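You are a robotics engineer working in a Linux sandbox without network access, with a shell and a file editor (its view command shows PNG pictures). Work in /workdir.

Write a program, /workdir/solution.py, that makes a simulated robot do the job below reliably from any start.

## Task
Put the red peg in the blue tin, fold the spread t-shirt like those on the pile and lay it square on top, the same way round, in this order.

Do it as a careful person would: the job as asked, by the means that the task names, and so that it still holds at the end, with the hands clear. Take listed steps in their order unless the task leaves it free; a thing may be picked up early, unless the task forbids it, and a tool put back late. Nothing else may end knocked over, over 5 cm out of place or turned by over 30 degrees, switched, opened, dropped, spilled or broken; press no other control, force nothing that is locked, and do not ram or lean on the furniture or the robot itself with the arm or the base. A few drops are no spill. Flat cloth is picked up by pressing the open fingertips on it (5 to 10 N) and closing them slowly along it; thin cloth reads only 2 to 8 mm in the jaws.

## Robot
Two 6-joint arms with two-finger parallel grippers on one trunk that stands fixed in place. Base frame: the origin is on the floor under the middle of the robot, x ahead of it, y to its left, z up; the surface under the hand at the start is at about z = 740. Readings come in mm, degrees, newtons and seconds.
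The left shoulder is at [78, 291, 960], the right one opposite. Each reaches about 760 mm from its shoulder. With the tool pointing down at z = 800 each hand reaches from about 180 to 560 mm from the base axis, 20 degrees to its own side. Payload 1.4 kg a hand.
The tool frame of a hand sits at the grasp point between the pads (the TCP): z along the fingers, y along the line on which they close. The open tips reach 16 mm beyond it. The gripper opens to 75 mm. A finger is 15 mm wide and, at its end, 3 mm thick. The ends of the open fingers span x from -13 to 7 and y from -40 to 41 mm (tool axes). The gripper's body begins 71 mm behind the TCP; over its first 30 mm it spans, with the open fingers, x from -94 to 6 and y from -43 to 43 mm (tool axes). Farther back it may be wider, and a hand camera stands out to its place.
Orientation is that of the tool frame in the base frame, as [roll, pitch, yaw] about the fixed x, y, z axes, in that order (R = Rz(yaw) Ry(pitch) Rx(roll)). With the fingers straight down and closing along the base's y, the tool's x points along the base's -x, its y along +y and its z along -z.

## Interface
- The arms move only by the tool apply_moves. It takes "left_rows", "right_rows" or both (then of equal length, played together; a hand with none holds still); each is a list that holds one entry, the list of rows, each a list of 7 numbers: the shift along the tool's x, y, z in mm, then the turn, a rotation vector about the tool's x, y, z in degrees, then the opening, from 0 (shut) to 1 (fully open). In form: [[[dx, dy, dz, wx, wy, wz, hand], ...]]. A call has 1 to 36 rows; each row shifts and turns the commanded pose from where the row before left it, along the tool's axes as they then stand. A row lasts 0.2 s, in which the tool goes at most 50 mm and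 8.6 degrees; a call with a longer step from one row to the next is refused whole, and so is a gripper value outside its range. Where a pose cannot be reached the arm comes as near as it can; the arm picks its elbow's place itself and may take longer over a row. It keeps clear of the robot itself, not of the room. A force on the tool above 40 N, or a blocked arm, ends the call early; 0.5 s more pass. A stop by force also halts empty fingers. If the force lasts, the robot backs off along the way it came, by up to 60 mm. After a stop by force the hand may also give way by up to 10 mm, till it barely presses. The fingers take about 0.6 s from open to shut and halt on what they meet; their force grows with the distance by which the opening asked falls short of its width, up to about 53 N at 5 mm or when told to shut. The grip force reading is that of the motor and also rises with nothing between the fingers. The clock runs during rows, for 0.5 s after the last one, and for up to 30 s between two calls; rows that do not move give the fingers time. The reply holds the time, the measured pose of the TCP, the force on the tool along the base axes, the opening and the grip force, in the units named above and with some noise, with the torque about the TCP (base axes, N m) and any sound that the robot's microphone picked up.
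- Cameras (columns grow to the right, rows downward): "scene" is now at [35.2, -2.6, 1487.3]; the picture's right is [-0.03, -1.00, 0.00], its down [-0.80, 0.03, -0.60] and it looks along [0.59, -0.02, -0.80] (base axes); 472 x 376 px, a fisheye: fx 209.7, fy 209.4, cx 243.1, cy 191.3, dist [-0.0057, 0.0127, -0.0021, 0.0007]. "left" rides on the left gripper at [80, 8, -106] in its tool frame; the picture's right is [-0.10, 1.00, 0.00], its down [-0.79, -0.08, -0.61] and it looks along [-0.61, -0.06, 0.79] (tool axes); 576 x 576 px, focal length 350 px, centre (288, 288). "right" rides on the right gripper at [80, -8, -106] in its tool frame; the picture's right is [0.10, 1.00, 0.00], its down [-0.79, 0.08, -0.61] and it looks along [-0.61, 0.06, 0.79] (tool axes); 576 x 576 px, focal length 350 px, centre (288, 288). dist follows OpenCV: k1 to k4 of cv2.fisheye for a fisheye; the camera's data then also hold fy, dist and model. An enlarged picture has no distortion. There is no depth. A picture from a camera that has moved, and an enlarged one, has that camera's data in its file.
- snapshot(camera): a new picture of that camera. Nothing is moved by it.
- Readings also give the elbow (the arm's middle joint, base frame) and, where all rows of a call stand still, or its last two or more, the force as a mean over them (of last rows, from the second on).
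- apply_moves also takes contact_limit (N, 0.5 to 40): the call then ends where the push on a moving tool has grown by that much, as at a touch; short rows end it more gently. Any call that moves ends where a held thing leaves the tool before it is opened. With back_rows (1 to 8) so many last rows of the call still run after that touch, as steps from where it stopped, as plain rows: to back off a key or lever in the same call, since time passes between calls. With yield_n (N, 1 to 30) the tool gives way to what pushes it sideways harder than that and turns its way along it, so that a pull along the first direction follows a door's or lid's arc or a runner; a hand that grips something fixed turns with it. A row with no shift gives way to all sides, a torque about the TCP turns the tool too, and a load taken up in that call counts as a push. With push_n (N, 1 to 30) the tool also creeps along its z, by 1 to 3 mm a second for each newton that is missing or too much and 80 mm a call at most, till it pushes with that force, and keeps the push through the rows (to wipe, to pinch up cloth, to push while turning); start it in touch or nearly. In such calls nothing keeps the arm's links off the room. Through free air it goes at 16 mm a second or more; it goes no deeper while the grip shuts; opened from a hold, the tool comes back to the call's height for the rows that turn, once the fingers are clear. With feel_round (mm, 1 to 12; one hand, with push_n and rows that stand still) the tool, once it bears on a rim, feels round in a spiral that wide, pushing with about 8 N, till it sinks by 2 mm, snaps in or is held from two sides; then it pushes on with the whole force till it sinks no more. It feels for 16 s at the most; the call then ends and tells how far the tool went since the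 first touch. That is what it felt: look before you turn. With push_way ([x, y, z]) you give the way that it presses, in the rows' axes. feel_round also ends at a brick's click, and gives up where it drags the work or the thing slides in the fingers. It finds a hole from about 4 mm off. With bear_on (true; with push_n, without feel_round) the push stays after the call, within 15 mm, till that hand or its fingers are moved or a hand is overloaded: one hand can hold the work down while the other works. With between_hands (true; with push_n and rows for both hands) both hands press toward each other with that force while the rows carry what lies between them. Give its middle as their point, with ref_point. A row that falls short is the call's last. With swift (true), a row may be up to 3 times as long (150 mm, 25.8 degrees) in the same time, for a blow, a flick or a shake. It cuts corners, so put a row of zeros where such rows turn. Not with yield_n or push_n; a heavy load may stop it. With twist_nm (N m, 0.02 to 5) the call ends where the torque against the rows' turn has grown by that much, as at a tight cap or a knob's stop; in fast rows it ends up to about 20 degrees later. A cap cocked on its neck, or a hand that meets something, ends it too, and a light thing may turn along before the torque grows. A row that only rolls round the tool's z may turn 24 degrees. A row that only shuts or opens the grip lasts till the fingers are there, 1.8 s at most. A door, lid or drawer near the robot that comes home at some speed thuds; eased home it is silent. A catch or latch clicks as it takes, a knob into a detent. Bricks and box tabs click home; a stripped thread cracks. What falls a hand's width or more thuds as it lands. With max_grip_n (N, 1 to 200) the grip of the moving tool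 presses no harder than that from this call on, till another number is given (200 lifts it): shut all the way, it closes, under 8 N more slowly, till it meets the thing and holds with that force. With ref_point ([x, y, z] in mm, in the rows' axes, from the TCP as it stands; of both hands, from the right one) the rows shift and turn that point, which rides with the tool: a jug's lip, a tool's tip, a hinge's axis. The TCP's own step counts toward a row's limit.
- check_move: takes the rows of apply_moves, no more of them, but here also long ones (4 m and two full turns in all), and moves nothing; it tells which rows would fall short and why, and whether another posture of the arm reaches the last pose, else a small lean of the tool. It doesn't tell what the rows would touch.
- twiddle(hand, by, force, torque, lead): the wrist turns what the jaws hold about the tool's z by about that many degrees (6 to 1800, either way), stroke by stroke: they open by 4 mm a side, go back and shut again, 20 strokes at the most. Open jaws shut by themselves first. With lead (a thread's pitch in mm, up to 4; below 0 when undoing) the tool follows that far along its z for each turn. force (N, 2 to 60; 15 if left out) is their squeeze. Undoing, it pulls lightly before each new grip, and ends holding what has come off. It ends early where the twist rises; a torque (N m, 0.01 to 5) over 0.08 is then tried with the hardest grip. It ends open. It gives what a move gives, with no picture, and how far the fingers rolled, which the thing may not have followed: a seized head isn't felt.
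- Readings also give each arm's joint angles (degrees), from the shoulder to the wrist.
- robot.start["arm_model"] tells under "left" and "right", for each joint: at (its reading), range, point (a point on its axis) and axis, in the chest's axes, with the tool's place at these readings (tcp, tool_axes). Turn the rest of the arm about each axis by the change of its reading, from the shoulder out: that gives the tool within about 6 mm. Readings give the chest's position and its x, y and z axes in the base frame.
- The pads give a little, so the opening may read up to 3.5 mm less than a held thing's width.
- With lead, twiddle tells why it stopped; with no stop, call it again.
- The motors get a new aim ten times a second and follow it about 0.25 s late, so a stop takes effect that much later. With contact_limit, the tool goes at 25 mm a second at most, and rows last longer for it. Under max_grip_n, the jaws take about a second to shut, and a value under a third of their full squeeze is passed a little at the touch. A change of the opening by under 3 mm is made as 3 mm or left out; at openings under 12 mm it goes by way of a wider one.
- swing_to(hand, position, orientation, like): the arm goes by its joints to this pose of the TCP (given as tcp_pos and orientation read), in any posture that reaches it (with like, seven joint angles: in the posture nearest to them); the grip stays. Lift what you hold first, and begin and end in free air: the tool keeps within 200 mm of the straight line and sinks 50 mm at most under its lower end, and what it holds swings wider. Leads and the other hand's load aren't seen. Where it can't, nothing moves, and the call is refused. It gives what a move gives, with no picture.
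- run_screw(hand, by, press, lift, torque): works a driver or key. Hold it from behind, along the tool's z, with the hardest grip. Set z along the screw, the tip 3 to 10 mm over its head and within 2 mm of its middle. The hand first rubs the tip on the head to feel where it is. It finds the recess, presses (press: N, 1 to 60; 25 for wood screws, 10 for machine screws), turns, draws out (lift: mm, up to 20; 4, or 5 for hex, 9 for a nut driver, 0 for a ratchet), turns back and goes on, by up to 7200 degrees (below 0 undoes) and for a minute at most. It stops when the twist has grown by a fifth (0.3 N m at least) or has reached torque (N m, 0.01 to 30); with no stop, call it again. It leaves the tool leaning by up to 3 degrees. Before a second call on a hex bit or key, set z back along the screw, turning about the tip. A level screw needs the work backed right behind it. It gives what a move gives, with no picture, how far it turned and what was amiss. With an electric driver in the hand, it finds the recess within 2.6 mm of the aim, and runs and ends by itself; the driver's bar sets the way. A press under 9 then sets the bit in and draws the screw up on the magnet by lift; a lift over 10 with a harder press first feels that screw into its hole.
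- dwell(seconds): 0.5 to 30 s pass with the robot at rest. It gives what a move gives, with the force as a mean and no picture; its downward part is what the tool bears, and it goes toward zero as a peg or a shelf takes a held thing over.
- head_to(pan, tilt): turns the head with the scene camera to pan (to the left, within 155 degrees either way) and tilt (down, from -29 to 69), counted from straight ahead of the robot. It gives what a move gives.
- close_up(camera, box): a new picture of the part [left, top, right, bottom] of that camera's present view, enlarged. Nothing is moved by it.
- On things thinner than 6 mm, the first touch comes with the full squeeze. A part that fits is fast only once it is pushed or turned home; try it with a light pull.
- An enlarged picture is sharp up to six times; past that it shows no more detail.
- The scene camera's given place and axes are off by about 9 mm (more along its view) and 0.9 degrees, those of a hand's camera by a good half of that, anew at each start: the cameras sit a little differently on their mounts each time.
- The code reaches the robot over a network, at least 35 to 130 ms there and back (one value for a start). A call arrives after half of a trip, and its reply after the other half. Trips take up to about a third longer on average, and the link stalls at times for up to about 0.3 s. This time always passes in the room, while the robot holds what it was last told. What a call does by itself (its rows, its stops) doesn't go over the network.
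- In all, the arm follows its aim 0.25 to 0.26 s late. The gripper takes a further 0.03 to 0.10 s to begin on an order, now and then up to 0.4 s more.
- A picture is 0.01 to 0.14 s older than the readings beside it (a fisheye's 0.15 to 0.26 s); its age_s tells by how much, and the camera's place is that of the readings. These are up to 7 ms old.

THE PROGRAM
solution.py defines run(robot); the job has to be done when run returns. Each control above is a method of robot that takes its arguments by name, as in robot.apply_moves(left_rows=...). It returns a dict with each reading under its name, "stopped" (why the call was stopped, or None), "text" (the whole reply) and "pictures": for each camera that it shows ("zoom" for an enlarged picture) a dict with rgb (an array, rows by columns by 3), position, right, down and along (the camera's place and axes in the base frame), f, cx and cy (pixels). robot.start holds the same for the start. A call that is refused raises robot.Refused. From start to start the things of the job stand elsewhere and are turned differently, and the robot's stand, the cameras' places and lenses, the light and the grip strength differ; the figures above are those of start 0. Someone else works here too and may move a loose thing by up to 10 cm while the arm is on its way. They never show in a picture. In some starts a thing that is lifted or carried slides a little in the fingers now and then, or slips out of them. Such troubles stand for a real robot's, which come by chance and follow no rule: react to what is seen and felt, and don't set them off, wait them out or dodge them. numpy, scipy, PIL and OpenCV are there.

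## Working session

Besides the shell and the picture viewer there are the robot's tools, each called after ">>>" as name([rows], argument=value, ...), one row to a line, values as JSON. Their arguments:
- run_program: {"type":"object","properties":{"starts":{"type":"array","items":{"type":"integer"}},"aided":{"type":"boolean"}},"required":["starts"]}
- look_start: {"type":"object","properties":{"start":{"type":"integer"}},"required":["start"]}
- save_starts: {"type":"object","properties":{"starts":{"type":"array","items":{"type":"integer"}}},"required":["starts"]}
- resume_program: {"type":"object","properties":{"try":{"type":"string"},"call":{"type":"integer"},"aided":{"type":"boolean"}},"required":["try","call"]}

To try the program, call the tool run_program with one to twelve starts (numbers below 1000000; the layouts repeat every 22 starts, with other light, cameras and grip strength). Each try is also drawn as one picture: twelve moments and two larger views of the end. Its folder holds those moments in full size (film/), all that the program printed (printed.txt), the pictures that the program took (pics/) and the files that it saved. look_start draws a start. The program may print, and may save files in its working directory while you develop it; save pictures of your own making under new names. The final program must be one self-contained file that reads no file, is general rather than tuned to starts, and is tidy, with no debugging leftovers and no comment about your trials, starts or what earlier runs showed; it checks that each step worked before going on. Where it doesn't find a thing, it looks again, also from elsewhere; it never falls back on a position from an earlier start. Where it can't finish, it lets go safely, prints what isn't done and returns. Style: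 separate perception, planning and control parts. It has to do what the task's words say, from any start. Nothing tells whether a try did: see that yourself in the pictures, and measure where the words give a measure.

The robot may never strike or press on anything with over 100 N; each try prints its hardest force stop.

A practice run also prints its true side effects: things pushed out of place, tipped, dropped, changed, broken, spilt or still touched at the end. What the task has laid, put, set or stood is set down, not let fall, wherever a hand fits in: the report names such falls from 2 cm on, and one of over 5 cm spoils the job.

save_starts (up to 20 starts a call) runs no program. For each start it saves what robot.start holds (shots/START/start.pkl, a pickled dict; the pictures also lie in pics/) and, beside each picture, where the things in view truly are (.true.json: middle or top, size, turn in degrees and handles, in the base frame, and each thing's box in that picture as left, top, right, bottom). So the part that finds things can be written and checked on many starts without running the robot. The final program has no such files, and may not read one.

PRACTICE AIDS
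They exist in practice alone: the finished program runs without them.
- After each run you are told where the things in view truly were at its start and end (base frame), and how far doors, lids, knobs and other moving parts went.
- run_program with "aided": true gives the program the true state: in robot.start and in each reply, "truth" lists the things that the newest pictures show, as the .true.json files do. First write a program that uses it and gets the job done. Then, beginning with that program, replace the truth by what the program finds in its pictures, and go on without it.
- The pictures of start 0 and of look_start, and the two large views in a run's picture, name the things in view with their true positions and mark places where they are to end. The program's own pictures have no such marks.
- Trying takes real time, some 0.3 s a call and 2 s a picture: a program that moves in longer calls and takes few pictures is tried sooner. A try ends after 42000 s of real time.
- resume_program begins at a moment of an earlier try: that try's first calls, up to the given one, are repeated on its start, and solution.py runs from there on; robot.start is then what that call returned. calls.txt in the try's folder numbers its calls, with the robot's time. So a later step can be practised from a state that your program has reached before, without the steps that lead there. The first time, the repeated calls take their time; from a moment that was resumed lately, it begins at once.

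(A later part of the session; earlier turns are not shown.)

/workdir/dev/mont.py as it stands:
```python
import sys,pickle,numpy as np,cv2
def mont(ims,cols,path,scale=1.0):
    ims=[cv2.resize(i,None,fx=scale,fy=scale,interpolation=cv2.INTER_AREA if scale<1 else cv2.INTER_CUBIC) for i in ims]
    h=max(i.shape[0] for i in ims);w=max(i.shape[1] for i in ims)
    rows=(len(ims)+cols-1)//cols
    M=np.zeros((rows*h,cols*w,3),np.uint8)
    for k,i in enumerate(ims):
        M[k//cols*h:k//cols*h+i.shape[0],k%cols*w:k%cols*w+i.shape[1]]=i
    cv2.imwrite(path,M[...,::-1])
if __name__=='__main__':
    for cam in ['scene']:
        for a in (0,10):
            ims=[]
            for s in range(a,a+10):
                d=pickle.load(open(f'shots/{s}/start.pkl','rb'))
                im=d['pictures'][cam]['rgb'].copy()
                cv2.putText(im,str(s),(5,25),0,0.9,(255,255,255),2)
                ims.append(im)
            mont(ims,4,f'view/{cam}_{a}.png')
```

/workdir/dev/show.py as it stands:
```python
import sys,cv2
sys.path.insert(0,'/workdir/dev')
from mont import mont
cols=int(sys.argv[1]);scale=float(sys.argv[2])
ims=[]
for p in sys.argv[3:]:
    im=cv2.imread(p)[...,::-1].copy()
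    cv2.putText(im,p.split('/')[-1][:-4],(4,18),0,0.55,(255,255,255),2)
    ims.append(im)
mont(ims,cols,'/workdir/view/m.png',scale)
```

>>> run_program(starts=[154,155,156,157,159,160,163,164,165,169,171,173])

```text
start 154: the program ran to its end; ended at 206 s after 140 calls; force stops 0; side effects: none; picture: runs/012_start154/film.png
truly, at the start (base frame, mm): red peg middle [444.0, 122.0, 748.0], turned 6.0 degrees; blue tin inside top [420.0, 232.0, 744.0], turned -24.0 degrees; yellow t-shirt middle [501.0, -139.0, 742.0], its own corners (two of the hem, then the upper outer ends) [[253.0, 2.0, 742.0], [288.0, -329.0, 742.0], [642.0, -378.0, 743.0], [589.0, 124.0, 743.0]], the middle of its top edge [703.0, -118.0, 742.0], 100% lying open; blue tin middle [420.0, 232.0, 763.0], turned -114.0 degrees
truly, at the end (base frame, mm): red peg middle [421.0, 231.0, 752.0], turned -7.0 degrees; blue tin inside top [420.0, 232.0, 744.0], turned -24.0 degrees; yellow t-shirt middle [420.0, -164.0, 748.0], its own corners (two of the hem, then the upper outer ends) [[501.0, 57.0, 742.0], [440.0, 60.0, 742.0], [464.0, -284.0, 746.0], [383.0, -239.0, 741.0]], the middle of its top edge [395.0, -359.0, 742.0], 49% lying open; blue tin middle [420.0, 232.0, 763.0], turned -114.0 degrees; folded yellow t-shirt middle [411.0, -518.0, 771.0], turned -94.0 degrees; folded yellow t-shirt middle [421.0, -530.0, 750.0], turned -96.0 degrees
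FAILED Trouble('a move ended early: left hand out of reach, approached as far as the arm can: row 18 (row 18: the arm would meet the other arm; short by 8.0 mm and 1.0 degrees)')

start 155: the program ran to its end; ended at 117 s after 87 calls; force stops 0; side effects: none; picture: runs/012_start155/film.png
truly, at the start (base frame, mm): red peg middle [498.0, 79.0, 748.0], turned -12.0 degrees; blue tin inside top [555.0, 174.0, 744.0], turned -8.0 degrees; yellow t-shirt middle [501.0, -189.0, 742.0], its own corners (two of the hem, then the upper outer ends) [[253.0, -48.0, 742.0], [288.0, -379.0, 742.0], [642.0, -428.0, 743.0], [589.0, 74.0, 743.0]], the middle of its top edge [703.0, -168.0, 742.0], 100% lying open; blue tin middle [555.0, 174.0, 763.0], turned -98.0 degrees
truly, at the end (base frame, mm): red peg middle [498.0, 79.0, 748.0], turned -12.0 degrees; blue tin inside top [555.0, 174.0, 744.0], turned -8.0 degrees; yellow t-shirt middle [501.0, -189.0, 742.0], its own corners (two of the hem, then the upper outer ends) [[253.0, -48.0, 742.0], [288.0, -379.0, 742.0], [642.0, -428.0, 743.0], [589.0, 74.0, 743.0]], the middle of its top edge [703.0, -168.0, 742.0], 100% lying open; folded yellow t-shirt middle [471.0, -564.0, 771.0], turned -74.0 degrees; folded yellow t-shirt middle [484.0, -563.0, 750.0], turned -77.0 degrees; blue tin middle [555.0, 174.0, 763.0], turned -98.0 degrees; medium clay pot middle [360.0, 710.0, 1141.0], turned 0.0 degrees
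FAILED TypeError("unsupported operand type(s) for -: 'NoneType' and 'float'")

start 156: the program ran to its end; ended at 274 s after 176 calls; force stops 0; side effects: none; picture: runs/012_start156/film.png
truly, at the start (base frame, mm): red peg middle [343.0, 83.0, 748.0], turned -46.0 degrees; blue tin inside top [581.0, 235.0, 744.0], turned 19.0 degrees; yellow t-shirt middle [501.0, -139.0, 742.0], its own corners (two of the hem, then the upper outer ends) [[253.0, 2.0, 742.0], [288.0, -329.0, 742.0], [642.0, -378.0, 743.0], [589.0, 124.0, 743.0]], the middle of its top edge [703.0, -118.0, 742.0], 100% lying open; blue tin middle [581.0, 235.0, 763.0], turned -71.0 degrees
truly, at the end (base frame, mm): red peg middle [581.0, 234.0, 752.0], turned -4.0 degrees; blue tin inside top [581.0, 235.0, 744.0], turned 19.0 degrees; yellow t-shirt middle [445.0, -489.0, 799.0], its own corners (two of the hem, then the upper outer ends) [[539.0, -481.0, 794.0], [480.0, -553.0, 783.0], [520.0, -554.0, 783.0], [575.0, -432.0, 759.0]], the middle of its top edge [513.0, -504.0, 783.0], 27% lying open; folded yellow t-shirt middle [457.0, -501.0, 771.0], turned -108.0 degrees; folded yellow t-shirt middle [463.0, -510.0, 750.0], turned -110.0 degrees; blue tin middle [581.0, 235.0, 763.0], turned -71.0 degrees

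start 157: the program ran to its end; ended at 283 s after 174 calls; force stops 0; side effects: none; picture: runs/012_start157/film.png
truly, at the start (base frame, mm): red peg middle [303.0, 119.0, 748.0], turned -51.0 degrees; blue tin inside top [471.0, 271.0, 744.0], turned 35.0 degrees; yellow t-shirt middle [451.0, -139.0, 742.0], its own corners (two of the hem, then the upper outer ends) [[203.0, 2.0, 742.0], [238.0, -329.0, 742.0], [592.0, -378.0, 743.0], [539.0, 124.0, 743.0]], the middle of its top edge [653.0, -118.0, 742.0], 100% lying open; blue tin middle [471.0, 271.0, 763.0], turned -55.0 degrees; folded yellow t-shirt middle [330.0, -514.0, 771.0], turned -90.0 degrees
truly, at the end (base frame, mm): red peg middle [476.0, 273.0, 752.0], turned -3.0 degrees; blue tin inside top [471.0, 271.0, 744.0], turned 35.0 degrees; yellow t-shirt middle [337.0, -512.0, 801.0], its own corners (two of the hem, then the upper outer ends) [[435.0, -505.0, 783.0], [378.0, -554.0, 783.0], [415.0, -556.0, 784.0], [445.0, -436.0, 751.0]], the middle of its top edge [417.0, -509.0, 802.0], 25% lying open; folded yellow t-shirt middle [330.0, -514.0, 771.0], turned -90.0 degrees; folded yellow t-shirt middle [341.0, -523.0, 750.0], turned -93.0 degrees; blue tin middle [471.0, 271.0, 763.0], turned -55.0 degrees

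start 159: the program ran to its end; ended at 122 s after 87 calls; force stops 0; side effects: none; picture: runs/012_start159/film.png
truly, at the start (base frame, mm): red peg middle [451.0, 90.0, 748.0], turned -19.0 degrees; yellow t-shirt middle [501.0, -189.0, 742.0], its own corners (two of the hem, then the upper outer ends) [[253.0, -48.0, 742.0], [288.0, -379.0, 742.0], [642.0, -428.0, 743.0], [589.0, 74.0, 743.0]], the middle of its top edge [703.0, -168.0, 742.0], 100% lying open; blue tin middle [450.0, 221.0, 763.0], turned -65.0 degrees
truly, at the end (base frame, mm): red peg middle [451.0, 90.0, 748.0], turned -19.0 degrees; blue tin inside top [450.0, 221.0, 744.0], turned 25.0 degrees; yellow t-shirt middle [501.0, -189.0, 742.0], its own corners (two of the hem, then the upper outer ends) [[253.0, -48.0, 742.0], [288.0, -379.0, 742.0], [642.0, -428.0, 743.0], [589.0, 74.0, 743.0]], the middle of its top edge [703.0, -168.0, 742.0], 100% lying open; blue tin middle [450.0, 221.0, 763.0], turned -65.0 degrees; folded yellow t-shirt middle [462.0, -558.0, 771.0], turned -102.0 degrees; folded yellow t-shirt middle [470.0, -571.0, 750.0], turned -105.0 degrees; medium clay pot middle [360.0, 710.0, 1141.0], turned 0.0 degrees
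FAILED TypeError("unsupported operand type(s) for -: 'NoneType' and 'float'")

start 160: the program ran to its end; ended at 276 s after 174 calls; force stops 0; side effects: none; picture: runs/012_start160/film.png
truly, at the start (base frame, mm): red peg middle [404.0, 158.0, 748.0], turned 6.0 degrees; blue tin inside top [362.0, 278.0, 744.0], turned -30.0 degrees; yellow t-shirt middle [501.0, -89.0, 742.0], its own corners (two of the hem, then the upper outer ends) [[253.0, 52.0, 742.0], [288.0, -279.0, 742.0], [642.0, -328.0, 743.0], [589.0, 174.0, 743.0]], the middle of its top edge [703.0, -68.0, 742.0], 100% lying open; blue tin middle [362.0, 278.0, 763.0], turned -120.0 degrees; folded yellow t-shirt middle [397.0, -425.0, 771.0], turned -98.0 degrees; folded yellow t-shirt middle [406.0, -441.0, 750.0], turned -100.0 degrees
truly, at the end (base frame, mm): red peg middle [368.0, 280.0, 752.0], turned -5.0 degrees; blue tin inside top [362.0, 278.0, 744.0], turned -30.0 degrees; yellow t-shirt middle [369.0, -422.0, 798.0], its own corners (two of the hem, then the upper outer ends) [[457.0, -422.0, 783.0], [448.0, -457.0, 786.0], [435.0, -441.0, 813.0], [431.0, -343.0, 785.0]], the middle of its top edge [453.0, -471.0, 813.0], 27% lying open; blue tin middle [362.0, 278.0, 763.0], turned -120.0 degrees; folded yellow t-shirt middle [397.0, -425.0, 771.0], turned -98.0 degrees; folded yellow t-shirt middle [406.0, -441.0, 750.0], turned -100.0 degrees

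start 163: the program ran to its end; ended at 299 s after 173 calls; force stops 0; side effects: none; picture: runs/012_start163/film.png
truly, at the start (base frame, mm): red peg middle [550.0, 253.0, 748.0], turned 13.0 degrees; blue tin inside top [340.0, 268.0, 744.0], turned -1.0 degrees; yellow t-shirt middle [501.0, -39.0, 742.0], its own corners (two of the hem, then the upper outer ends) [[253.0, 102.0, 742.0], [288.0, -229.0, 742.0], [642.0, -278.0, 743.0], [589.0, 224.0, 743.0]], the middle of its top edge [703.0, -18.0, 742.0], 100% lying open; blue tin middle [340.0, 268.0, 763.0], turned -91.0 degrees; folded yellow t-shirt middle [407.0, -396.0, 771.0], turned -77.0 degrees; folded yellow t-shirt middle [420.0, -395.0, 750.0], turned -80.0 degrees
truly, at the end (base frame, mm): red peg middle [341.0, 267.0, 752.0], turned -4.0 degrees; blue tin inside top [340.0, 268.0, 744.0], turned -1.0 degrees; yellow t-shirt middle [384.0, -402.0, 802.0], its own corners (two of the hem, then the upper outer ends) [[476.0, -323.0, 802.0], [465.0, -420.0, 791.0], [447.0, -390.0, 809.0], [438.0, -393.0, 811.0]], the middle of its top edge [466.0, -381.0, 793.0], 25% lying open; blue tin middle [340.0, 268.0, 763.0], turned -91.0 degrees; folded yellow t-shirt middle [407.0, -396.0, 771.0], turned -77.0 degrees; folded yellow t-shirt middle [420.0, -395.0, 750.0], turned -80.0 degrees

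start 164: the program ran to its end; ended at 132 s after 87 calls; force stops 0; side effects: none; picture: runs/012_start164/film.png
truly, at the start (base frame, mm): red peg middle [503.0, 110.0, 748.0], turned -48.0 degrees; blue tin inside top [481.0, 226.0, 744.0], turned -6.0 degrees; yellow t-shirt middle [551.0, -139.0, 742.0], its own corners (two of the hem, then the upper outer ends) [[303.0, 2.0, 742.0], [338.0, -329.0, 742.0], [692.0, -378.0, 743.0], [639.0, 124.0, 743.0]], the middle of its top edge [753.0, -118.0, 742.0], 100% lying open; blue tin middle [481.0, 226.0, 763.0], turned -96.0 degrees; folded yellow t-shirt middle [472.0, -480.0, 771.0], turned -75.0 degrees
truly, at the end (base frame, mm): red peg middle [503.0, 110.0, 748.0], turned -48.0 degrees; blue tin inside top [481.0, 226.0, 744.0], turned -6.0 degrees; yellow t-shirt middle [551.0, -139.0, 742.0], its own corners (two of the hem, then the upper outer ends) [[303.0, 2.0, 742.0], [338.0, -329.0, 742.0], [692.0, -378.0, 743.0], [639.0, 124.0, 743.0]], the middle of its top edge [753.0, -118.0, 742.0], 100% lying open; blue tin middle [481.0, 226.0, 763.0], turned -96.0 degrees; folded yellow t-shirt middle [472.0, -480.0, 771.0], turned -75.0 degrees; folded yellow t-shirt middle [486.0, -479.0, 750.0], turned -77.0 degrees
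FAILED TypeError("unsupported operand type(s) for -: 'NoneType' and 'float'")

start 165: the program ran to its end; ended at 129 s after 87 calls; force stops 0; side effects: none; picture: runs/012_start165/film.png
truly, at the start (base frame, mm): red peg middle [443.0, -4.0, 748.0], turned 4.0 degrees; blue tin inside top [513.0, 126.0, 744.0], turned -59.0 degrees; yellow t-shirt middle [551.0, -239.0, 742.0], its own corners (two of the hem, then the upper outer ends) [[303.0, -98.0, 742.0], [338.0, -429.0, 742.0], [692.0, -478.0, 743.0], [639.0, 24.0, 743.0]], the middle of its top edge [753.0, -218.0, 742.0], 100% lying open; blue tin middle [513.0, 126.0, 763.0], turned -149.0 degrees; folded yellow t-shirt middle [469.0, -583.0, 771.0], turned -112.0 degrees; folded yellow t-shirt middle [474.0, -590.0, 750.0], turned -115.0 degrees
truly, at the end (base frame, mm): red peg middle [443.0, -4.0, 748.0], turned 4.0 degrees; blue tin inside top [513.0, 126.0, 744.0], turned -59.0 degrees; yellow t-shirt middle [551.0, -239.0, 742.0], its own corners (two of the hem, then the upper outer ends) [[303.0, -98.0, 742.0], [338.0, -429.0, 742.0], [692.0, -478.0, 743.0], [639.0, 24.0, 743.0]], the middle of its top edge [753.0, -218.0, 742.0], 100% lying open; folded yellow t-shirt middle [469.0, -583.0, 771.0], turned -112.0 degrees; blue tin middle [513.0, 126.0, 763.0], turned -149.0 degrees; folded yellow t-shirt middle [474.0, -590.0, 750.0], turned -115.0 degrees; medium clay pot middle [410.0, 660.0, 1141.0], turned 0.0 degrees
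FAILED TypeError("unsupported operand type(s) for -: 'NoneType' and 'float'")

start 169: the program ran to its end; ended at 125 s after 87 calls; force stops 0; side effects: none; picture: runs/012_start169/film.png
truly, at the start (base frame, mm): red peg middle [462.0, 66.0, 748.0], turned -31.0 degrees; blue tin inside top [515.0, 171.0, 744.0], turned -1.0 degrees; yellow t-shirt middle [551.0, -189.0, 742.0], its own corners (two of the hem, then the upper outer ends) [[303.0, -48.0, 742.0], [338.0, -379.0, 742.0], [692.0, -428.0, 743.0], [639.0, 74.0, 743.0]], the middle of its top edge [753.0, -168.0, 742.0], 100% lying open; blue tin middle [515.0, 171.0, 763.0], turned -91.0 degrees
truly, at the end (base frame, mm): red peg middle [462.0, 66.0, 748.0], turned -31.0 degrees; blue tin inside top [515.0, 171.0, 744.0], turned -1.0 degrees; yellow t-shirt middle [551.0, -189.0, 742.0], its own corners (two of the hem, then the upper outer ends) [[303.0, -48.0, 742.0], [338.0, -379.0, 742.0], [692.0, -428.0, 743.0], [639.0, 74.0, 743.0]], the middle of its top edge [753.0, -168.0, 742.0], 100% lying open; blue tin middle [515.0, 171.0, 763.0], turned -91.0 degrees; folded yellow t-shirt middle [494.0, -581.0, 771.0], turned -91.0 degrees; folded yellow t-shirt middle [504.0, -591.0, 750.0], turned -94.0 degrees
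FAILED TypeError("unsupported operand type(s) for -: 'NoneType' and 'float'")

start 171: the program ran to its end; ended at 127 s after 87 calls; force stops 0; side effects: none; picture: runs/012_start171/film.png
truly, at the start (base frame, mm): red peg middle [473.0, -33.0, 748.0], turned -41.0 degrees; yellow t-shirt middle [551.0, -239.0, 742.0], its own corners (two of the hem, then the upper outer ends) [[303.0, -98.0, 742.0], [338.0, -429.0, 742.0], [692.0, -478.0, 743.0], [639.0, 24.0, 743.0]], the middle of its top edge [753.0, -218.0, 742.0], 100% lying open; blue tin middle [501.0, 151.0, 763.0], turned -106.0 degrees; folded yellow t-shirt middle [496.0, -610.0, 771.0], turned -79.0 degrees; folded yellow t-shirt middle [510.0, -609.0, 750.0], turned -81.0 degrees
truly, at the end (base frame, mm): red peg middle [473.0, -33.0, 748.0], turned -41.0 degrees; blue tin inside top [501.0, 151.0, 744.0], turned -16.0 degrees; yellow t-shirt middle [551.0, -239.0, 742.0], its own corners (two of the hem, then the upper outer ends) [[303.0, -98.0, 742.0], [338.0, -429.0, 742.0], [692.0, -478.0, 743.0], [639.0, 24.0, 743.0]], the middle of its top edge [753.0, -218.0, 742.0], 100% lying open; blue tin middle [501.0, 151.0, 763.0], turned -106.0 degrees; folded yellow t-shirt middle [496.0, -610.0, 771.0], turned -79.0 degrees; folded yellow t-shirt middle [510.0, -609.0, 750.0], turned -81.0 degrees; medium clay pot middle [410.0, 660.0, 1141.0], turned 0.0 degrees
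FAILED TypeError("unsupported operand type(s) for -: 'NoneType' and 'float'")

start 173: the program ran to its end; ended at 121 s after 87 calls; force stops 0; side effects: none; picture: runs/012_start173/film.png
truly, at the start (base frame, mm): red peg middle [480.0, -3.0, 748.0], turned -6.0 degrees; blue tin inside top [497.0, 200.0, 744.0], turned 40.0 degrees; yellow t-shirt middle [551.0, -189.0, 742.0], its own corners (two of the hem, then the upper outer ends) [[303.0, -48.0, 742.0], [338.0, -379.0, 742.0], [692.0, -428.0, 743.0], [639.0, 74.0, 743.0]], the middle of its top edge [753.0, -168.0, 742.0], 100% lying open; blue tin middle [497.0, 200.0, 763.0], turned -50.0 degrees
truly, at the end (base frame, mm): red peg middle [480.0, -3.0, 748.0], turned -6.0 degrees; blue tin inside top [497.0, 200.0, 744.0], turned 40.0 degrees; yellow t-shirt middle [551.0, -189.0, 742.0], its own corners (two of the hem, then the upper outer ends) [[303.0, -48.0, 742.0], [338.0, -379.0, 742.0], [692.0, -428.0, 743.0], [639.0, 74.0, 743.0]], the middle of its top edge [753.0, -168.0, 742.0], 100% lying open; blue tin middle [497.0, 200.0, 763.0], turned -50.0 degrees; folded yellow t-shirt middle [455.0, -550.0, 771.0], turned -73.0 degrees; folded yellow t-shirt middle [468.0, -549.0, 750.0], turned -76.0 degrees
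FAILED TypeError("unsupported operand type(s) for -: 'NoneType' and 'float'")
```

```bash
cd /workdir; cut -c1-330 runs/012_start156/log.txt; tail -12 runs/012_start155/log.txt | cut -c1-200; F=""; for s in 156 157 160 163; do for n in strip packet final; do F="$F runs/012_start$s/$n.png"; done; done; python3 dev/show.py 6 0.85 $F
```

```text
t=115.2 w=381 calibrated 0.72 [ 7.1 -7.8 11.1 -0.1 -0.4 -0.8] {l:[-4.7 -1.9  1.9] r:[-4.3 -3.1  4.6]} ([ 0.5 -2.   0.9 -3.  -1.9 -1.4] [-1.3 -1.3 -0.  -0.7 -1.1  0.8])
t=121.5 w=409 print [ 406.7 -485.5  780. ] [ 407.2 -486.8  778.1]
t=121.5 w=409 shirt ([ 272.6 -165.7] 5.0) 443.8 166.2 257.2 [283.5   1.6] tin ([590.3 226.8] 49.5 38.6) pile (([ 345.7 -469.2] -19.0) 218.6 177.1 778.1 9.2) [ 449.1 -504.8  778.1]
t=122.5 w=414 checkpoint getready
t=124.6 w=425 peg (([349.   78.3] -49.5) 67.3 14.7 15.8) -> (([350.   77.1] -47.7) 71.4 15.3 15.9)
t=125.8 w=432 peg (([350.   77.1] -47.7) 71.4 15.3 15.9) -> (([351.   75.9] -46.1) 73.6 14.6 15.7)
t=128.7 w=443 at peg [-0.3  0.4 -0.6]
t=136.6 w=481 gap 14.7 14.5 tin ([590.5 223.8] 49.9 38.7) peg (([572.1 230.7] -10.4) 37.3 12.6 15.6) [588.1 229.2 835.9]
t=137.7 w=488 gap 14.7 14.5 tin ([590.3 223.1] 50.1 38.8) peg (([571.6 226.6] -8.3) 40.1 12.9 15.6) [584.2 225.3 797.2]
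t=140.0 w=498 at tin [-1.5 -0.4 -2.9]
t=143.5 w=510 checkpoint pegtotin
t=143.5 w=511 cheapest [351.8  40.5] -45.0 0.23 0.27
t=155.9 w=552 hover {l:[-0.3  0.3 -2.7] r:[0.2 0.1 5.7]}
t=157.3 w=565 pressed {l:([-2.8 -1.6  8.2] 7.9) r:([-0.3  0.2  3.7] 3.7)}
t=159.8 w=634 slid {l:([-0.7 -5.7 -1.3] (-4.6 1.00 4.1)) r:([ 7.7  2.2 -0.3] (4.3 -0.40 0.90))}
t=165.6 w=673 checkpoint turnshirt
t=165.6 w=675 spread ([351.8  40.5] -45.0) ([351.4  33.8] -43.4) 0.72 {l:(([355.3  36.4] -44.1) 1.00) r:(([349.6  32.4] -43.2) 1.00)} 393.9 {l:(16.0 -82.5) r:(410.0 -82.5)}
t=165.6 w=678 cheapest [480.   95.6] -105.0 0.19 1.18
t=178.3 w=740 hover {l:[ 1.   1.2 -1.6] r:[-0.8 -0.4 -1. ]}
t=179.4 w=755 pressed {l:([-1.5 -0.9 12.1] 9.3) r:([-0.7  2.3  7.6] 9.1)}
t=182.6 w=919 pinched {l:([ 2.  -4.3  1.4] 3.0) r:([-4.2  3.7  1. ] 3.0)}
t=186.1 w=1070 carried {l:([ 0.5  0.6 -4. ] 3.0) r:([-4.4  8.4  0. ] 2.80)}
t=192.2 w=1318 carried {l:([-4.5 -4.8 -1.3] 3.0) r:([0.9 2.5 2.1] 2.80)}
t=199.2 w=1377 slab (([468.4  95. ] -106.5) 438.0 165.2 750.0 19.8) print [281.6   1.5]
t=200.4 w=1383 checkpoint foldsides
t=200.4 w=1384 cheapest [521.6 -90.4] -175.0 0.00 0.00
t=213.4 w=1473 hover {l:[ 3.5 -2.4  3.5] r:[-1.9 -0.4  2.5]}
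t=214.6 w=1500 pressed {l:([ 6.  -8.2 14.4] 7.2) r:([ 1.2  2.8 12.3] 5.9)}
t=217.7 w=1618 pinched {l:([ 1.3 -0.8  1.2] 3.5) r:([-2.5 -1.9 -2.6] 2.10)}
t=223.2 w=1784 carried {l:([ 1.   0.  -2.8] 3.0) r:([0.2 1.8 1. ] 2.10)}
t=227.3 w=1910 carried {l:([-2.1  0.2 -1.2] 3.0) r:([-5.7  2.7 -1.7] 2.10)}
t=234.0 w=1972 slab (([521.2 -74.2] -174.7) 240.1 266.4 758.0 14.7) print [85.1  2.7]
t=235.2 w=1975 checkpoint foldhalf
t=235.2 w=1977 slab (([ 344.2 -468.7] -19.0) 218.4 177.1 778.1 7.5) print [65.3  3.7]
t=243.3 w=2009 hover {r:[-0.4  1.6 -5. ]}
t=244.5 w=2031 pressed {r:([0.  2.4 8.6] 6.4)}
t=248.1 w=2124 pinched {r:([ 1.   1.4 -0.1] 4.1)}
t=250.8 w=2173 carried {r:([-2.7 -1.9 -4. ] 4.1)}
t=259.9 w=2404 carried {r:([-0.4  4.3 -5.9] 3.9)}
t=264.0 w=2537 carried {r:([ 3.9 -1.9  2.7] 3.9)}
t=272.6 w=2630 slab (([ 340.4 -448.4] -21.4) 232.5 215.4 796.1 19.1) print [ 58.9 -22.5]
t=273.7 w=2635 checkpoint stack
    self.pile = self.measure_pile(wide.on_level(cloth_borders(wide, self.table)[1], TABLE_Z + 30))
                ~~~~~~~~~~~~~~~~~^^^^^^^^^^^^^^^^^^^^^^^^^^^^^^^^^^^^^^^^^^^^^^^^^^^^^^^^^^^^^^^^^
  File "prog", line 1298, in measure_pile
    middle = crossing([(scene, pixel), (view, find_print(view, border_near(view, guess, 5000)))])
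  File "prog", line 450, in crossing
    rays = [unit(view.axes @ view.rays(pixel)) for view, pixel in sights]
                             ~~~~~~~~~^^^^^^^
  File "prog", line 285, in rays
    return at_height((pixels - self.centre) / self.focal, 1.0)
                      ~~~~~~~^~~~~~~~~~~~~
TypeError: unsupported operand type(s) for -: 'NoneType' and 'float'
```

View /workdir/view/m.png

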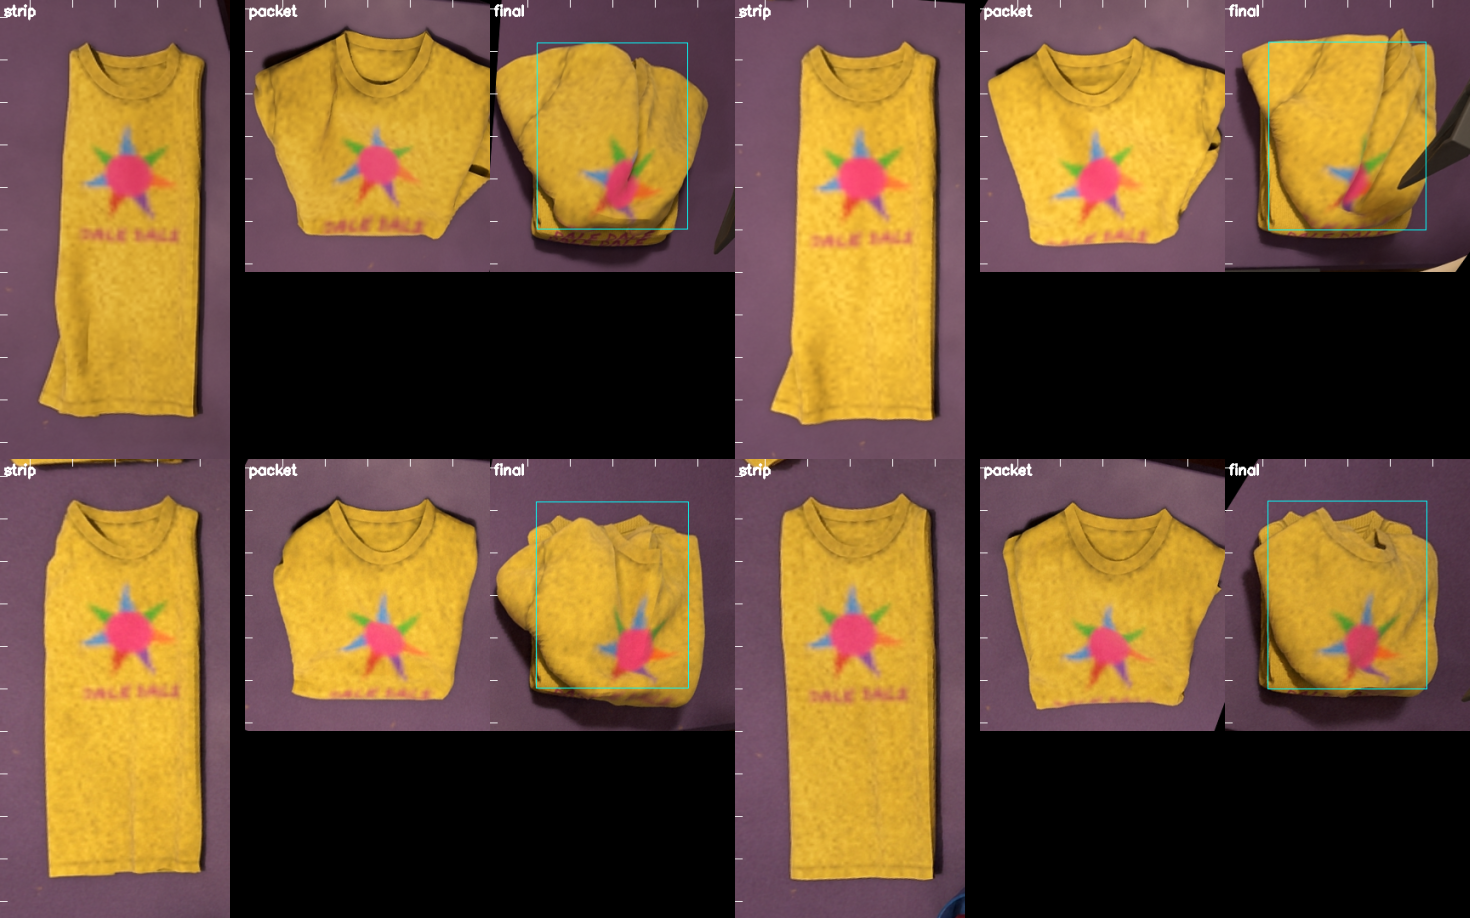

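```bash
cd /workdir; for s in 154 157 160 163; do grep -E "slid|spread|pinched|slab" runs/012_start$s/log.txt | head -5 | cut -c1-210; done; ls runs/012_start163 | tr '\n' ' '; F=""; for s in 155 165; do F="$F $(ls runs/012_start$s/pics/*_right.png | tail -1) $(ls runs/012_start$s/pics/*_zoom.png | tail -1)"; done; python3 dev/show.py 4 0.75 $F runs/012_start163/peek0[5-6].png runs/012_start163/peek09.png runs/012_start163/peek10.png
```

```text
t=159.5 w=661 slid {l:([ 0.1 -4.8 -0.9] (-4.7 2.00 4.0)) r:([13.3  1.8  0.8] (4.9 0.30 2.10))}
t=164.6 w=707 spread ([356.5  11.2] -50.0) ([351.4   2.7] -47.0) 0.72 {l:(([354.6   4. ] -47.8) 1.00) r:(([346.3   0.4] -46.3) 1.00)} 393.9 {l:(16.0 -85.0) r:(410.7 -85.0)}
t=180.0 w=890 pinched {l:([ 1.3 -4.8  1. ] 3.4) r:([-5.7  0.9 -1.6] 2.80)}
t=195.5 w=1405 slab (([458.1  43.8] -101.8) 439.4 171.2 750.0 16.1) print [284.9   1.1]
t=158.2 w=674 slid {l:([-3.7 -2.4  0.2] (-5.2 2.00 4.2)) r:([21.  -0.4  4. ] (4.3 0.10 2.00))}
t=164.9 w=725 spread ([327.2  50.2] -55.0) ([321.3  46.8] -51.8) 0.46 {l:(([327.1  43.4] -52.5) 1.00) r:(([310.8  44.4] -50.9) 0.99)} 393.9 {l:(16.0 -86.5) r:(418.4 -86.5)}
t=180.1 w=971 pinched {l:([ 2.8 -1.9  0.9] 3.1) r:([-3.9  5.4 -2.8] 2.90)}
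t=197.2 w=1449 slab (([495.3  68.8] -110.9) 445.4 165.1 750.0 26.2) print [284.6   2.9]
t=224.5 w=2064 pinched {l:([ 0.6  0.5 -0.3] 3.2) r:([-3.  -4.3 -4.7] 4.1)}
t=158.2 w=659 slid {l:([-1.1 -5.1 -0.9] (-3.9 -1.20 3.6)) r:([10.7  2.7 -0.7] (4.3 -0.40 2.20))}
t=163.8 w=698 spread ([353.3 100.8] -50.0) ([349.5  90.1] -48.1) 0.73 {l:(([353.9  93.7] -48.7) 1.00) r:(([344.9  86.5] -47.6) 0.91)} 394.9 {l:(16.0 -83.5) r:(409.9 -83.5)}
t=179.4 w=962 pinched {l:([ 0.9 -2.2 -0.5] 3.2) r:([-5.7  2.3 -6.3] 3.2)}
t=196.5 w=1407 slab (([450.4 126.8] -99.3) 444.4 183.6 750.0 3.2) print [284.9 -10.3]
t=219.5 w=1830 pinched {l:([3.7 1.1 0.1] 3.6) r:([-2.3 -8.3 -4. ] 4.0)}
t=170.0 w=718 slid {l:([-3.  -4.3 -0.2] (-4.4 -0.30 6.6)) r:([12.   1.7 -0.1] (4.1 0.50 2.10))}
t=175.8 w=765 spread ([352.4 128.2] -50.0) ([350.6 119.1] -46.9) 0.67 {l:(([354.3 122.8] -47.7) 1.00) r:(([349.5 117.2] -46.8) 0.95)} 400.6 {l:(16.0 -87.1) r:(414.4 -87.1)}
t=195.9 w=1296 pinched {l:([ 2.4 -2.9  1.5] 3.0) r:([-1.8  2.8 -3.7] 2.80)}
t=213.2 w=1683 slab (([471.7 175.8] -103.6) 452.2 175.9 750.0 4.3) print [288.    4.2]
t=238.3 w=2092 pinched {l:([ 2.6  1.  -1.5] 7.3) r:([-3.  -3.8 -8.6] 6.7)}
calls.log calls.txt ck_foldhalf_256.4.pkl ck_foldsides_214.6.pkl ck_getready_132.1.pkl ck_pegtotin_154.6.pkl ck_stack_298.4.pkl ck_turnshirt_175.8.pkl film film.png final.png log.txt packet.png peek01.png peek02.png peek03.png peek05.png peek06.png peek09.png peek10.png peek11.png pics pile.png printed.txt solution.py strip.png 
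```

View /workdir/view/m.png

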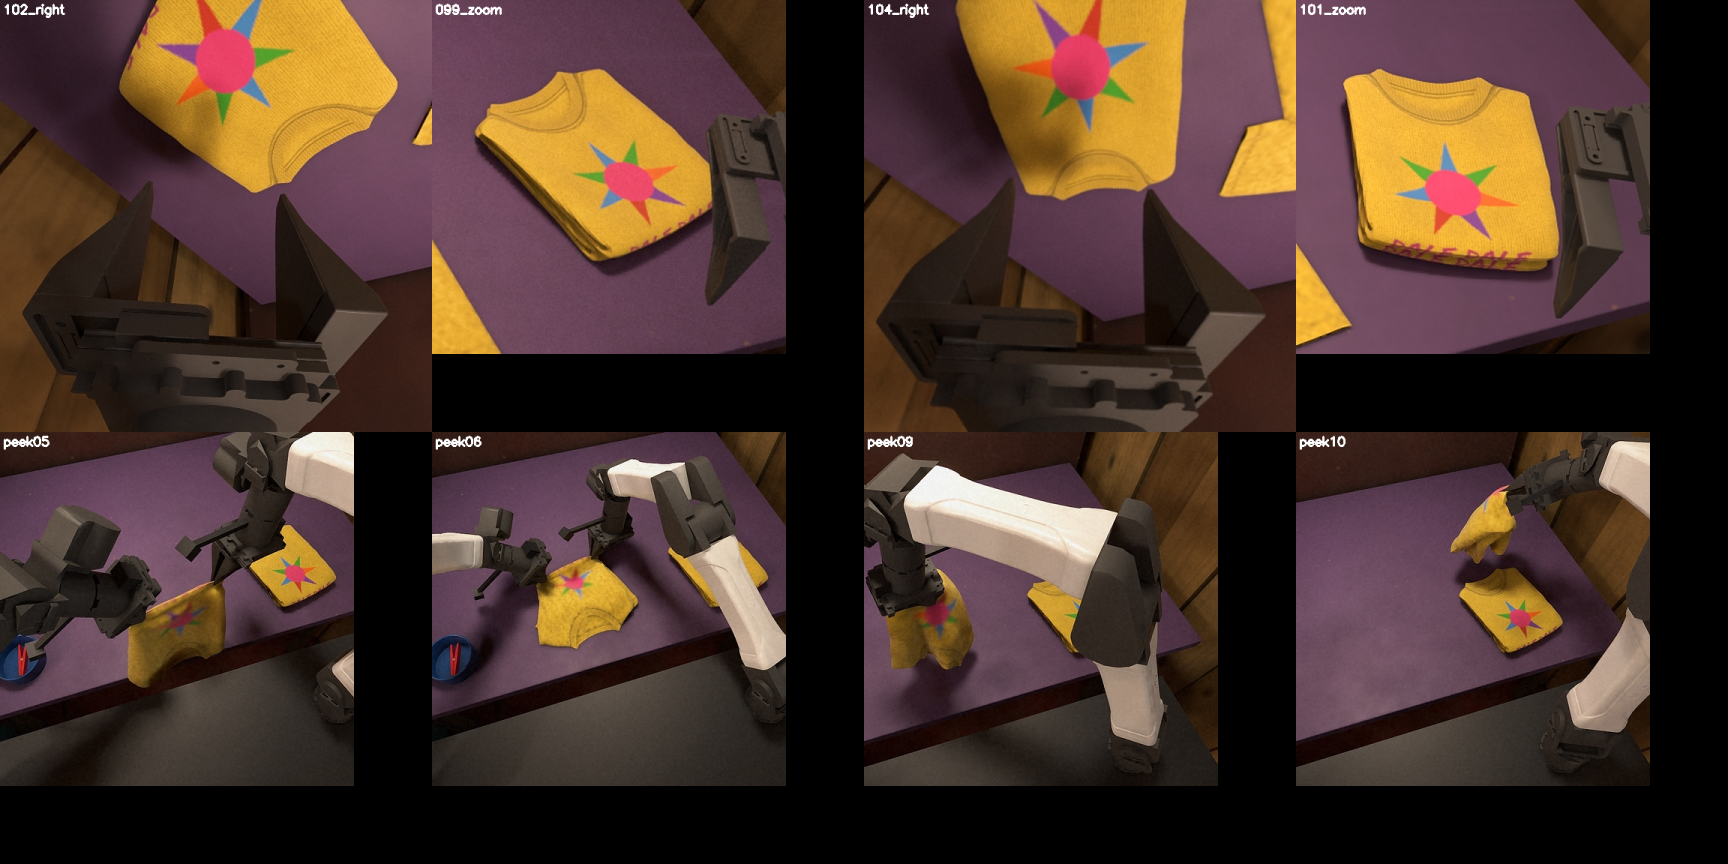

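```bash
cd /workdir; ls; ls dev dev/src; wc -l dev/src/*; cat solution.py; cat dev/harness.py
```

```text
dev
pics
runs
shots
solution.py
start0
view
dev:
__pycache__
cal1.pkl
cal1.py
cal2.pkl
cal2.py
cal3.pkl
cal3.py
cal4.pkl
dry.py
fake.py
harness.py
lib.py
mont.py
show.py
src
t1.py
t2.py
t3.py

dev/src:
10_base.py
20_perception.py
30_planning.py
40_control.py
50_job.py
  216 dev/src/10_base.py
  378 dev/src/20_perception.py
  394 dev/src/30_planning.py
  195 dev/src/40_control.py
  234 dev/src/50_job.py
 1417 total
import sys; sys.path.insert(0,'/workdir/dev')
from harness import *
B=dict(INSET=12,OPENING=50);C=dict(INSET=35,OPENING=44,END=18);D=dict(INSET=24,OPENING=66,END=16)
V={154:{},155:B,156:C,157:D,159:dict(PITCH=-25),160:dict(ROLL=0),163:dict(D,ROLL=55),164:{},165:B,169:C,171:D,173:{}}
def run(robot):
    m=load()
    for k,v in V.get(start_number(),{}).items(): setattr(m.Stacking,k,v)
    steps(m,robot,['get_ready','peg_to_tin','turn_shirt','fold_sides','fold_half','stack'])
"""development wrapper: loads src/*.py, logs to a file, keeps checkpoints"""
import glob,os,pickle,time,sys,types,traceback,numpy as np,cv2
np.set_printoptions(precision=1,suppress=True,linewidth=220,legacy='1.25')
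def load():
    m=types.ModuleType('prog');sys.modules['prog']=m
    src=''.join(open(f).read() for f in sorted(glob.glob('/workdir/dev/src/*.py')))
    exec(compile(src,'prog','exec'),m.__dict__);m.T0=time.time();m.JOB=None;m.REC=[];m.NP=0
    import linecache;linecache.cache['prog']=(len(src),None,src.splitlines(True),'prog')
    def fmt(a):
        if isinstance(a,dict): return '{'+' '.join(f'{k[0]}:{fmt(v)}' for k,v in a.items())+'}'
        if isinstance(a,(tuple,list)): return '('+' '.join(fmt(v) for v in a)+')'
        if isinstance(a,(float,np.floating)): return '%.2f'%a if abs(a)<3 else '%.1f'%a
        return str(a)
    def note(*a):
        with open('log.txt','a') as f: f.write('t=%s w=%.0f '%(m.JOB.rig.reading['clock'] if m.JOB else '',time.time()-m.T0)+' '.join(fmt(v) for v in a)+'\n')
    def peek(job,frame,flat=False,size=270,ratio=.6,name=None,z=748.,slab=None):
        if getattr(m,'DRY',0): return
        u,v=np.meshgrid([-size,size],[-size*ratio,size*ratio]);P=frame.point(u.ravel(),v.ravel(),z)
        if not flat: P=np.r_[P,frame.point(np.array([-size,size]),np.zeros(2),1050)]
        view=job.eyes.scene(P,0);m.NP+=1;rgb=m.LAST
        if flat:
            U,V=np.meshgrid(np.arange(size,-size,-1.),np.arange(size*ratio,-size*ratio,-1.),indexing='ij')
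            uv=np.float32(view.pixels(frame.point(U,V,z))-.5);rgb=cv2.remap(rgb,uv[...,0],uv[...,1],cv2.INTER_LINEAR)
            for k in range(-5,6):
                a=int(size+k*50);b=int(size*ratio+k*50);cv2.line(rgb,(0,a),(8,a),(255,255,255));cv2.line(rgb,(b,0),(b,8),(255,255,255))
            if slab is not None:
                c=frame.local(m.slab_corners(slab));cv2.polylines(rgb,[np.int32(np.c_[size*ratio-c[:,1],size-c[:,0]])],True,(0,255,255))
        cv2.imwrite((name or 'peek%02d'%m.NP)+'.png',rgb[...,::-1])
    call=m.Rig.call
    def logged(self,name,**k):
        t,c=time.time(),self.reading['clock'];r=call(self,name,**k)
        if not getattr(m,'DRY',0):
            extra=[l for l in r['text'].splitlines() if not l.startswith(('left_','right_','clock','chest','head '))]
            with open('calls.log','a') as f: f.write('%s t=%.1f dt=%.1f real=%.0f rows=%s %s\n'%(name,self.reading['clock'],self.reading['clock']-c,time.time()-t,[len(v[0]) for a,v in k.items() if a.endswith('_rows')],' | '.join(extra)[:400]))
        return r
    m.Rig.call=logged
    init=m.View.__init__
    def keep(self,pic): m.LAST=pic['rgb'];init(self,pic)
    m.View.__init__=keep
    m.note=note;m.peek=peek;m.record=lambda *a:(m.REC.append(a),pickle.dump(m.REC,open('rec.pkl','wb')))
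    return m
def key(r): return (r['clock'],tuple(r['left_tcp_pos']),tuple(r['right_tcp_pos']))
def save(m,job,name):
    job.rig.call('dwell',seconds=.5)
    r=job.rig.robot;job.rig.robot=None;rd=job.rig.reading;job.rig.reading={k:v for k,v in rd.items() if k!='pictures'}
    pickle.dump(job,open(f'ck_{name}_{rd["clock"]}.pkl','wb'));job.rig.robot=r;m.note('checkpoint',name)
def begin(m,robot):
    if robot.start['clock']<.5: m.JOB=m.Job(robot);return m.JOB,None
    best=None
    for f in glob.glob('/workdir/runs/*/ck_*.pkl'):
        if abs(float(f.split('_')[-1][:-4])-robot.start['clock'])>1.5: continue
        j=pickle.load(open(f,'rb'));d=sum(np.abs(np.subtract(j.rig.reading[h+'_joint angles'],robot.start[h+'_joint angles'])).sum() for h in m.HANDS)+abs(j.rig.reading['clock']-robot.start['clock'])
        if best is None or d<best[0]: best=(d,j,f)
    d,j,f=best;j.rig.robot=robot;j.rig.reading=robot.start;m.JOB=j;m.note('resumed',f,d)
    return j,f.split('_')[-2]
def steps(m,robot,names):
    job,done=begin(m,robot)
    try:
        for n in names[[x.replace('_','') for x in names].index(done)+1 if done else 0:]:
            getattr(job,n)();save(m,job,n.replace('_',''))
    except Exception as e:
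        m.note(traceback.format_exc());print('FAILED',repr(e)[:300])
def start_number():
    import re;return int(re.search(r'start(\d+)',os.getcwd()).group(1))
def pic(f):
    import json;d=json.load(open(f+'.json'));d['rgb']=cv2.imread(f+'.png')[...,::-1].copy();return d
class DryRobot:
    """kinematic stand-in: the joints are where they are aimed; every picture is the given one"""
    def __init__(s,m,job,picture): s.m,s.job,s.pic,s.n,s.rows=m,job,picture,0,0
    def __getattr__(s,name):
        def call(**k):
            s.n+=1;s.rows+=max([len(v[0]) for a,v in k.items() if a.endswith('_rows') and isinstance(v,list)]+[0])
            return dict(text='',stopped=None,pictures={c:s.pic for c in ('zoom','scene','left','right')})
        return call
def dry_job(m,ck,picture):
    j=pickle.load(open(glob.glob(ck)[0],'rb'));j.rig.robot=DryRobot(m,j,pic(picture));m.JOB=j;m.DRY=1
    m.Rig.true_joints=lambda s,h:s.aim[h];m.Rig.joints=lambda s,h:s.aim[h]-s.arms[h].error(s.aim[h])
    m.note=lambda *a:print('   ',*a);os.chdir('/tmp');return j
```

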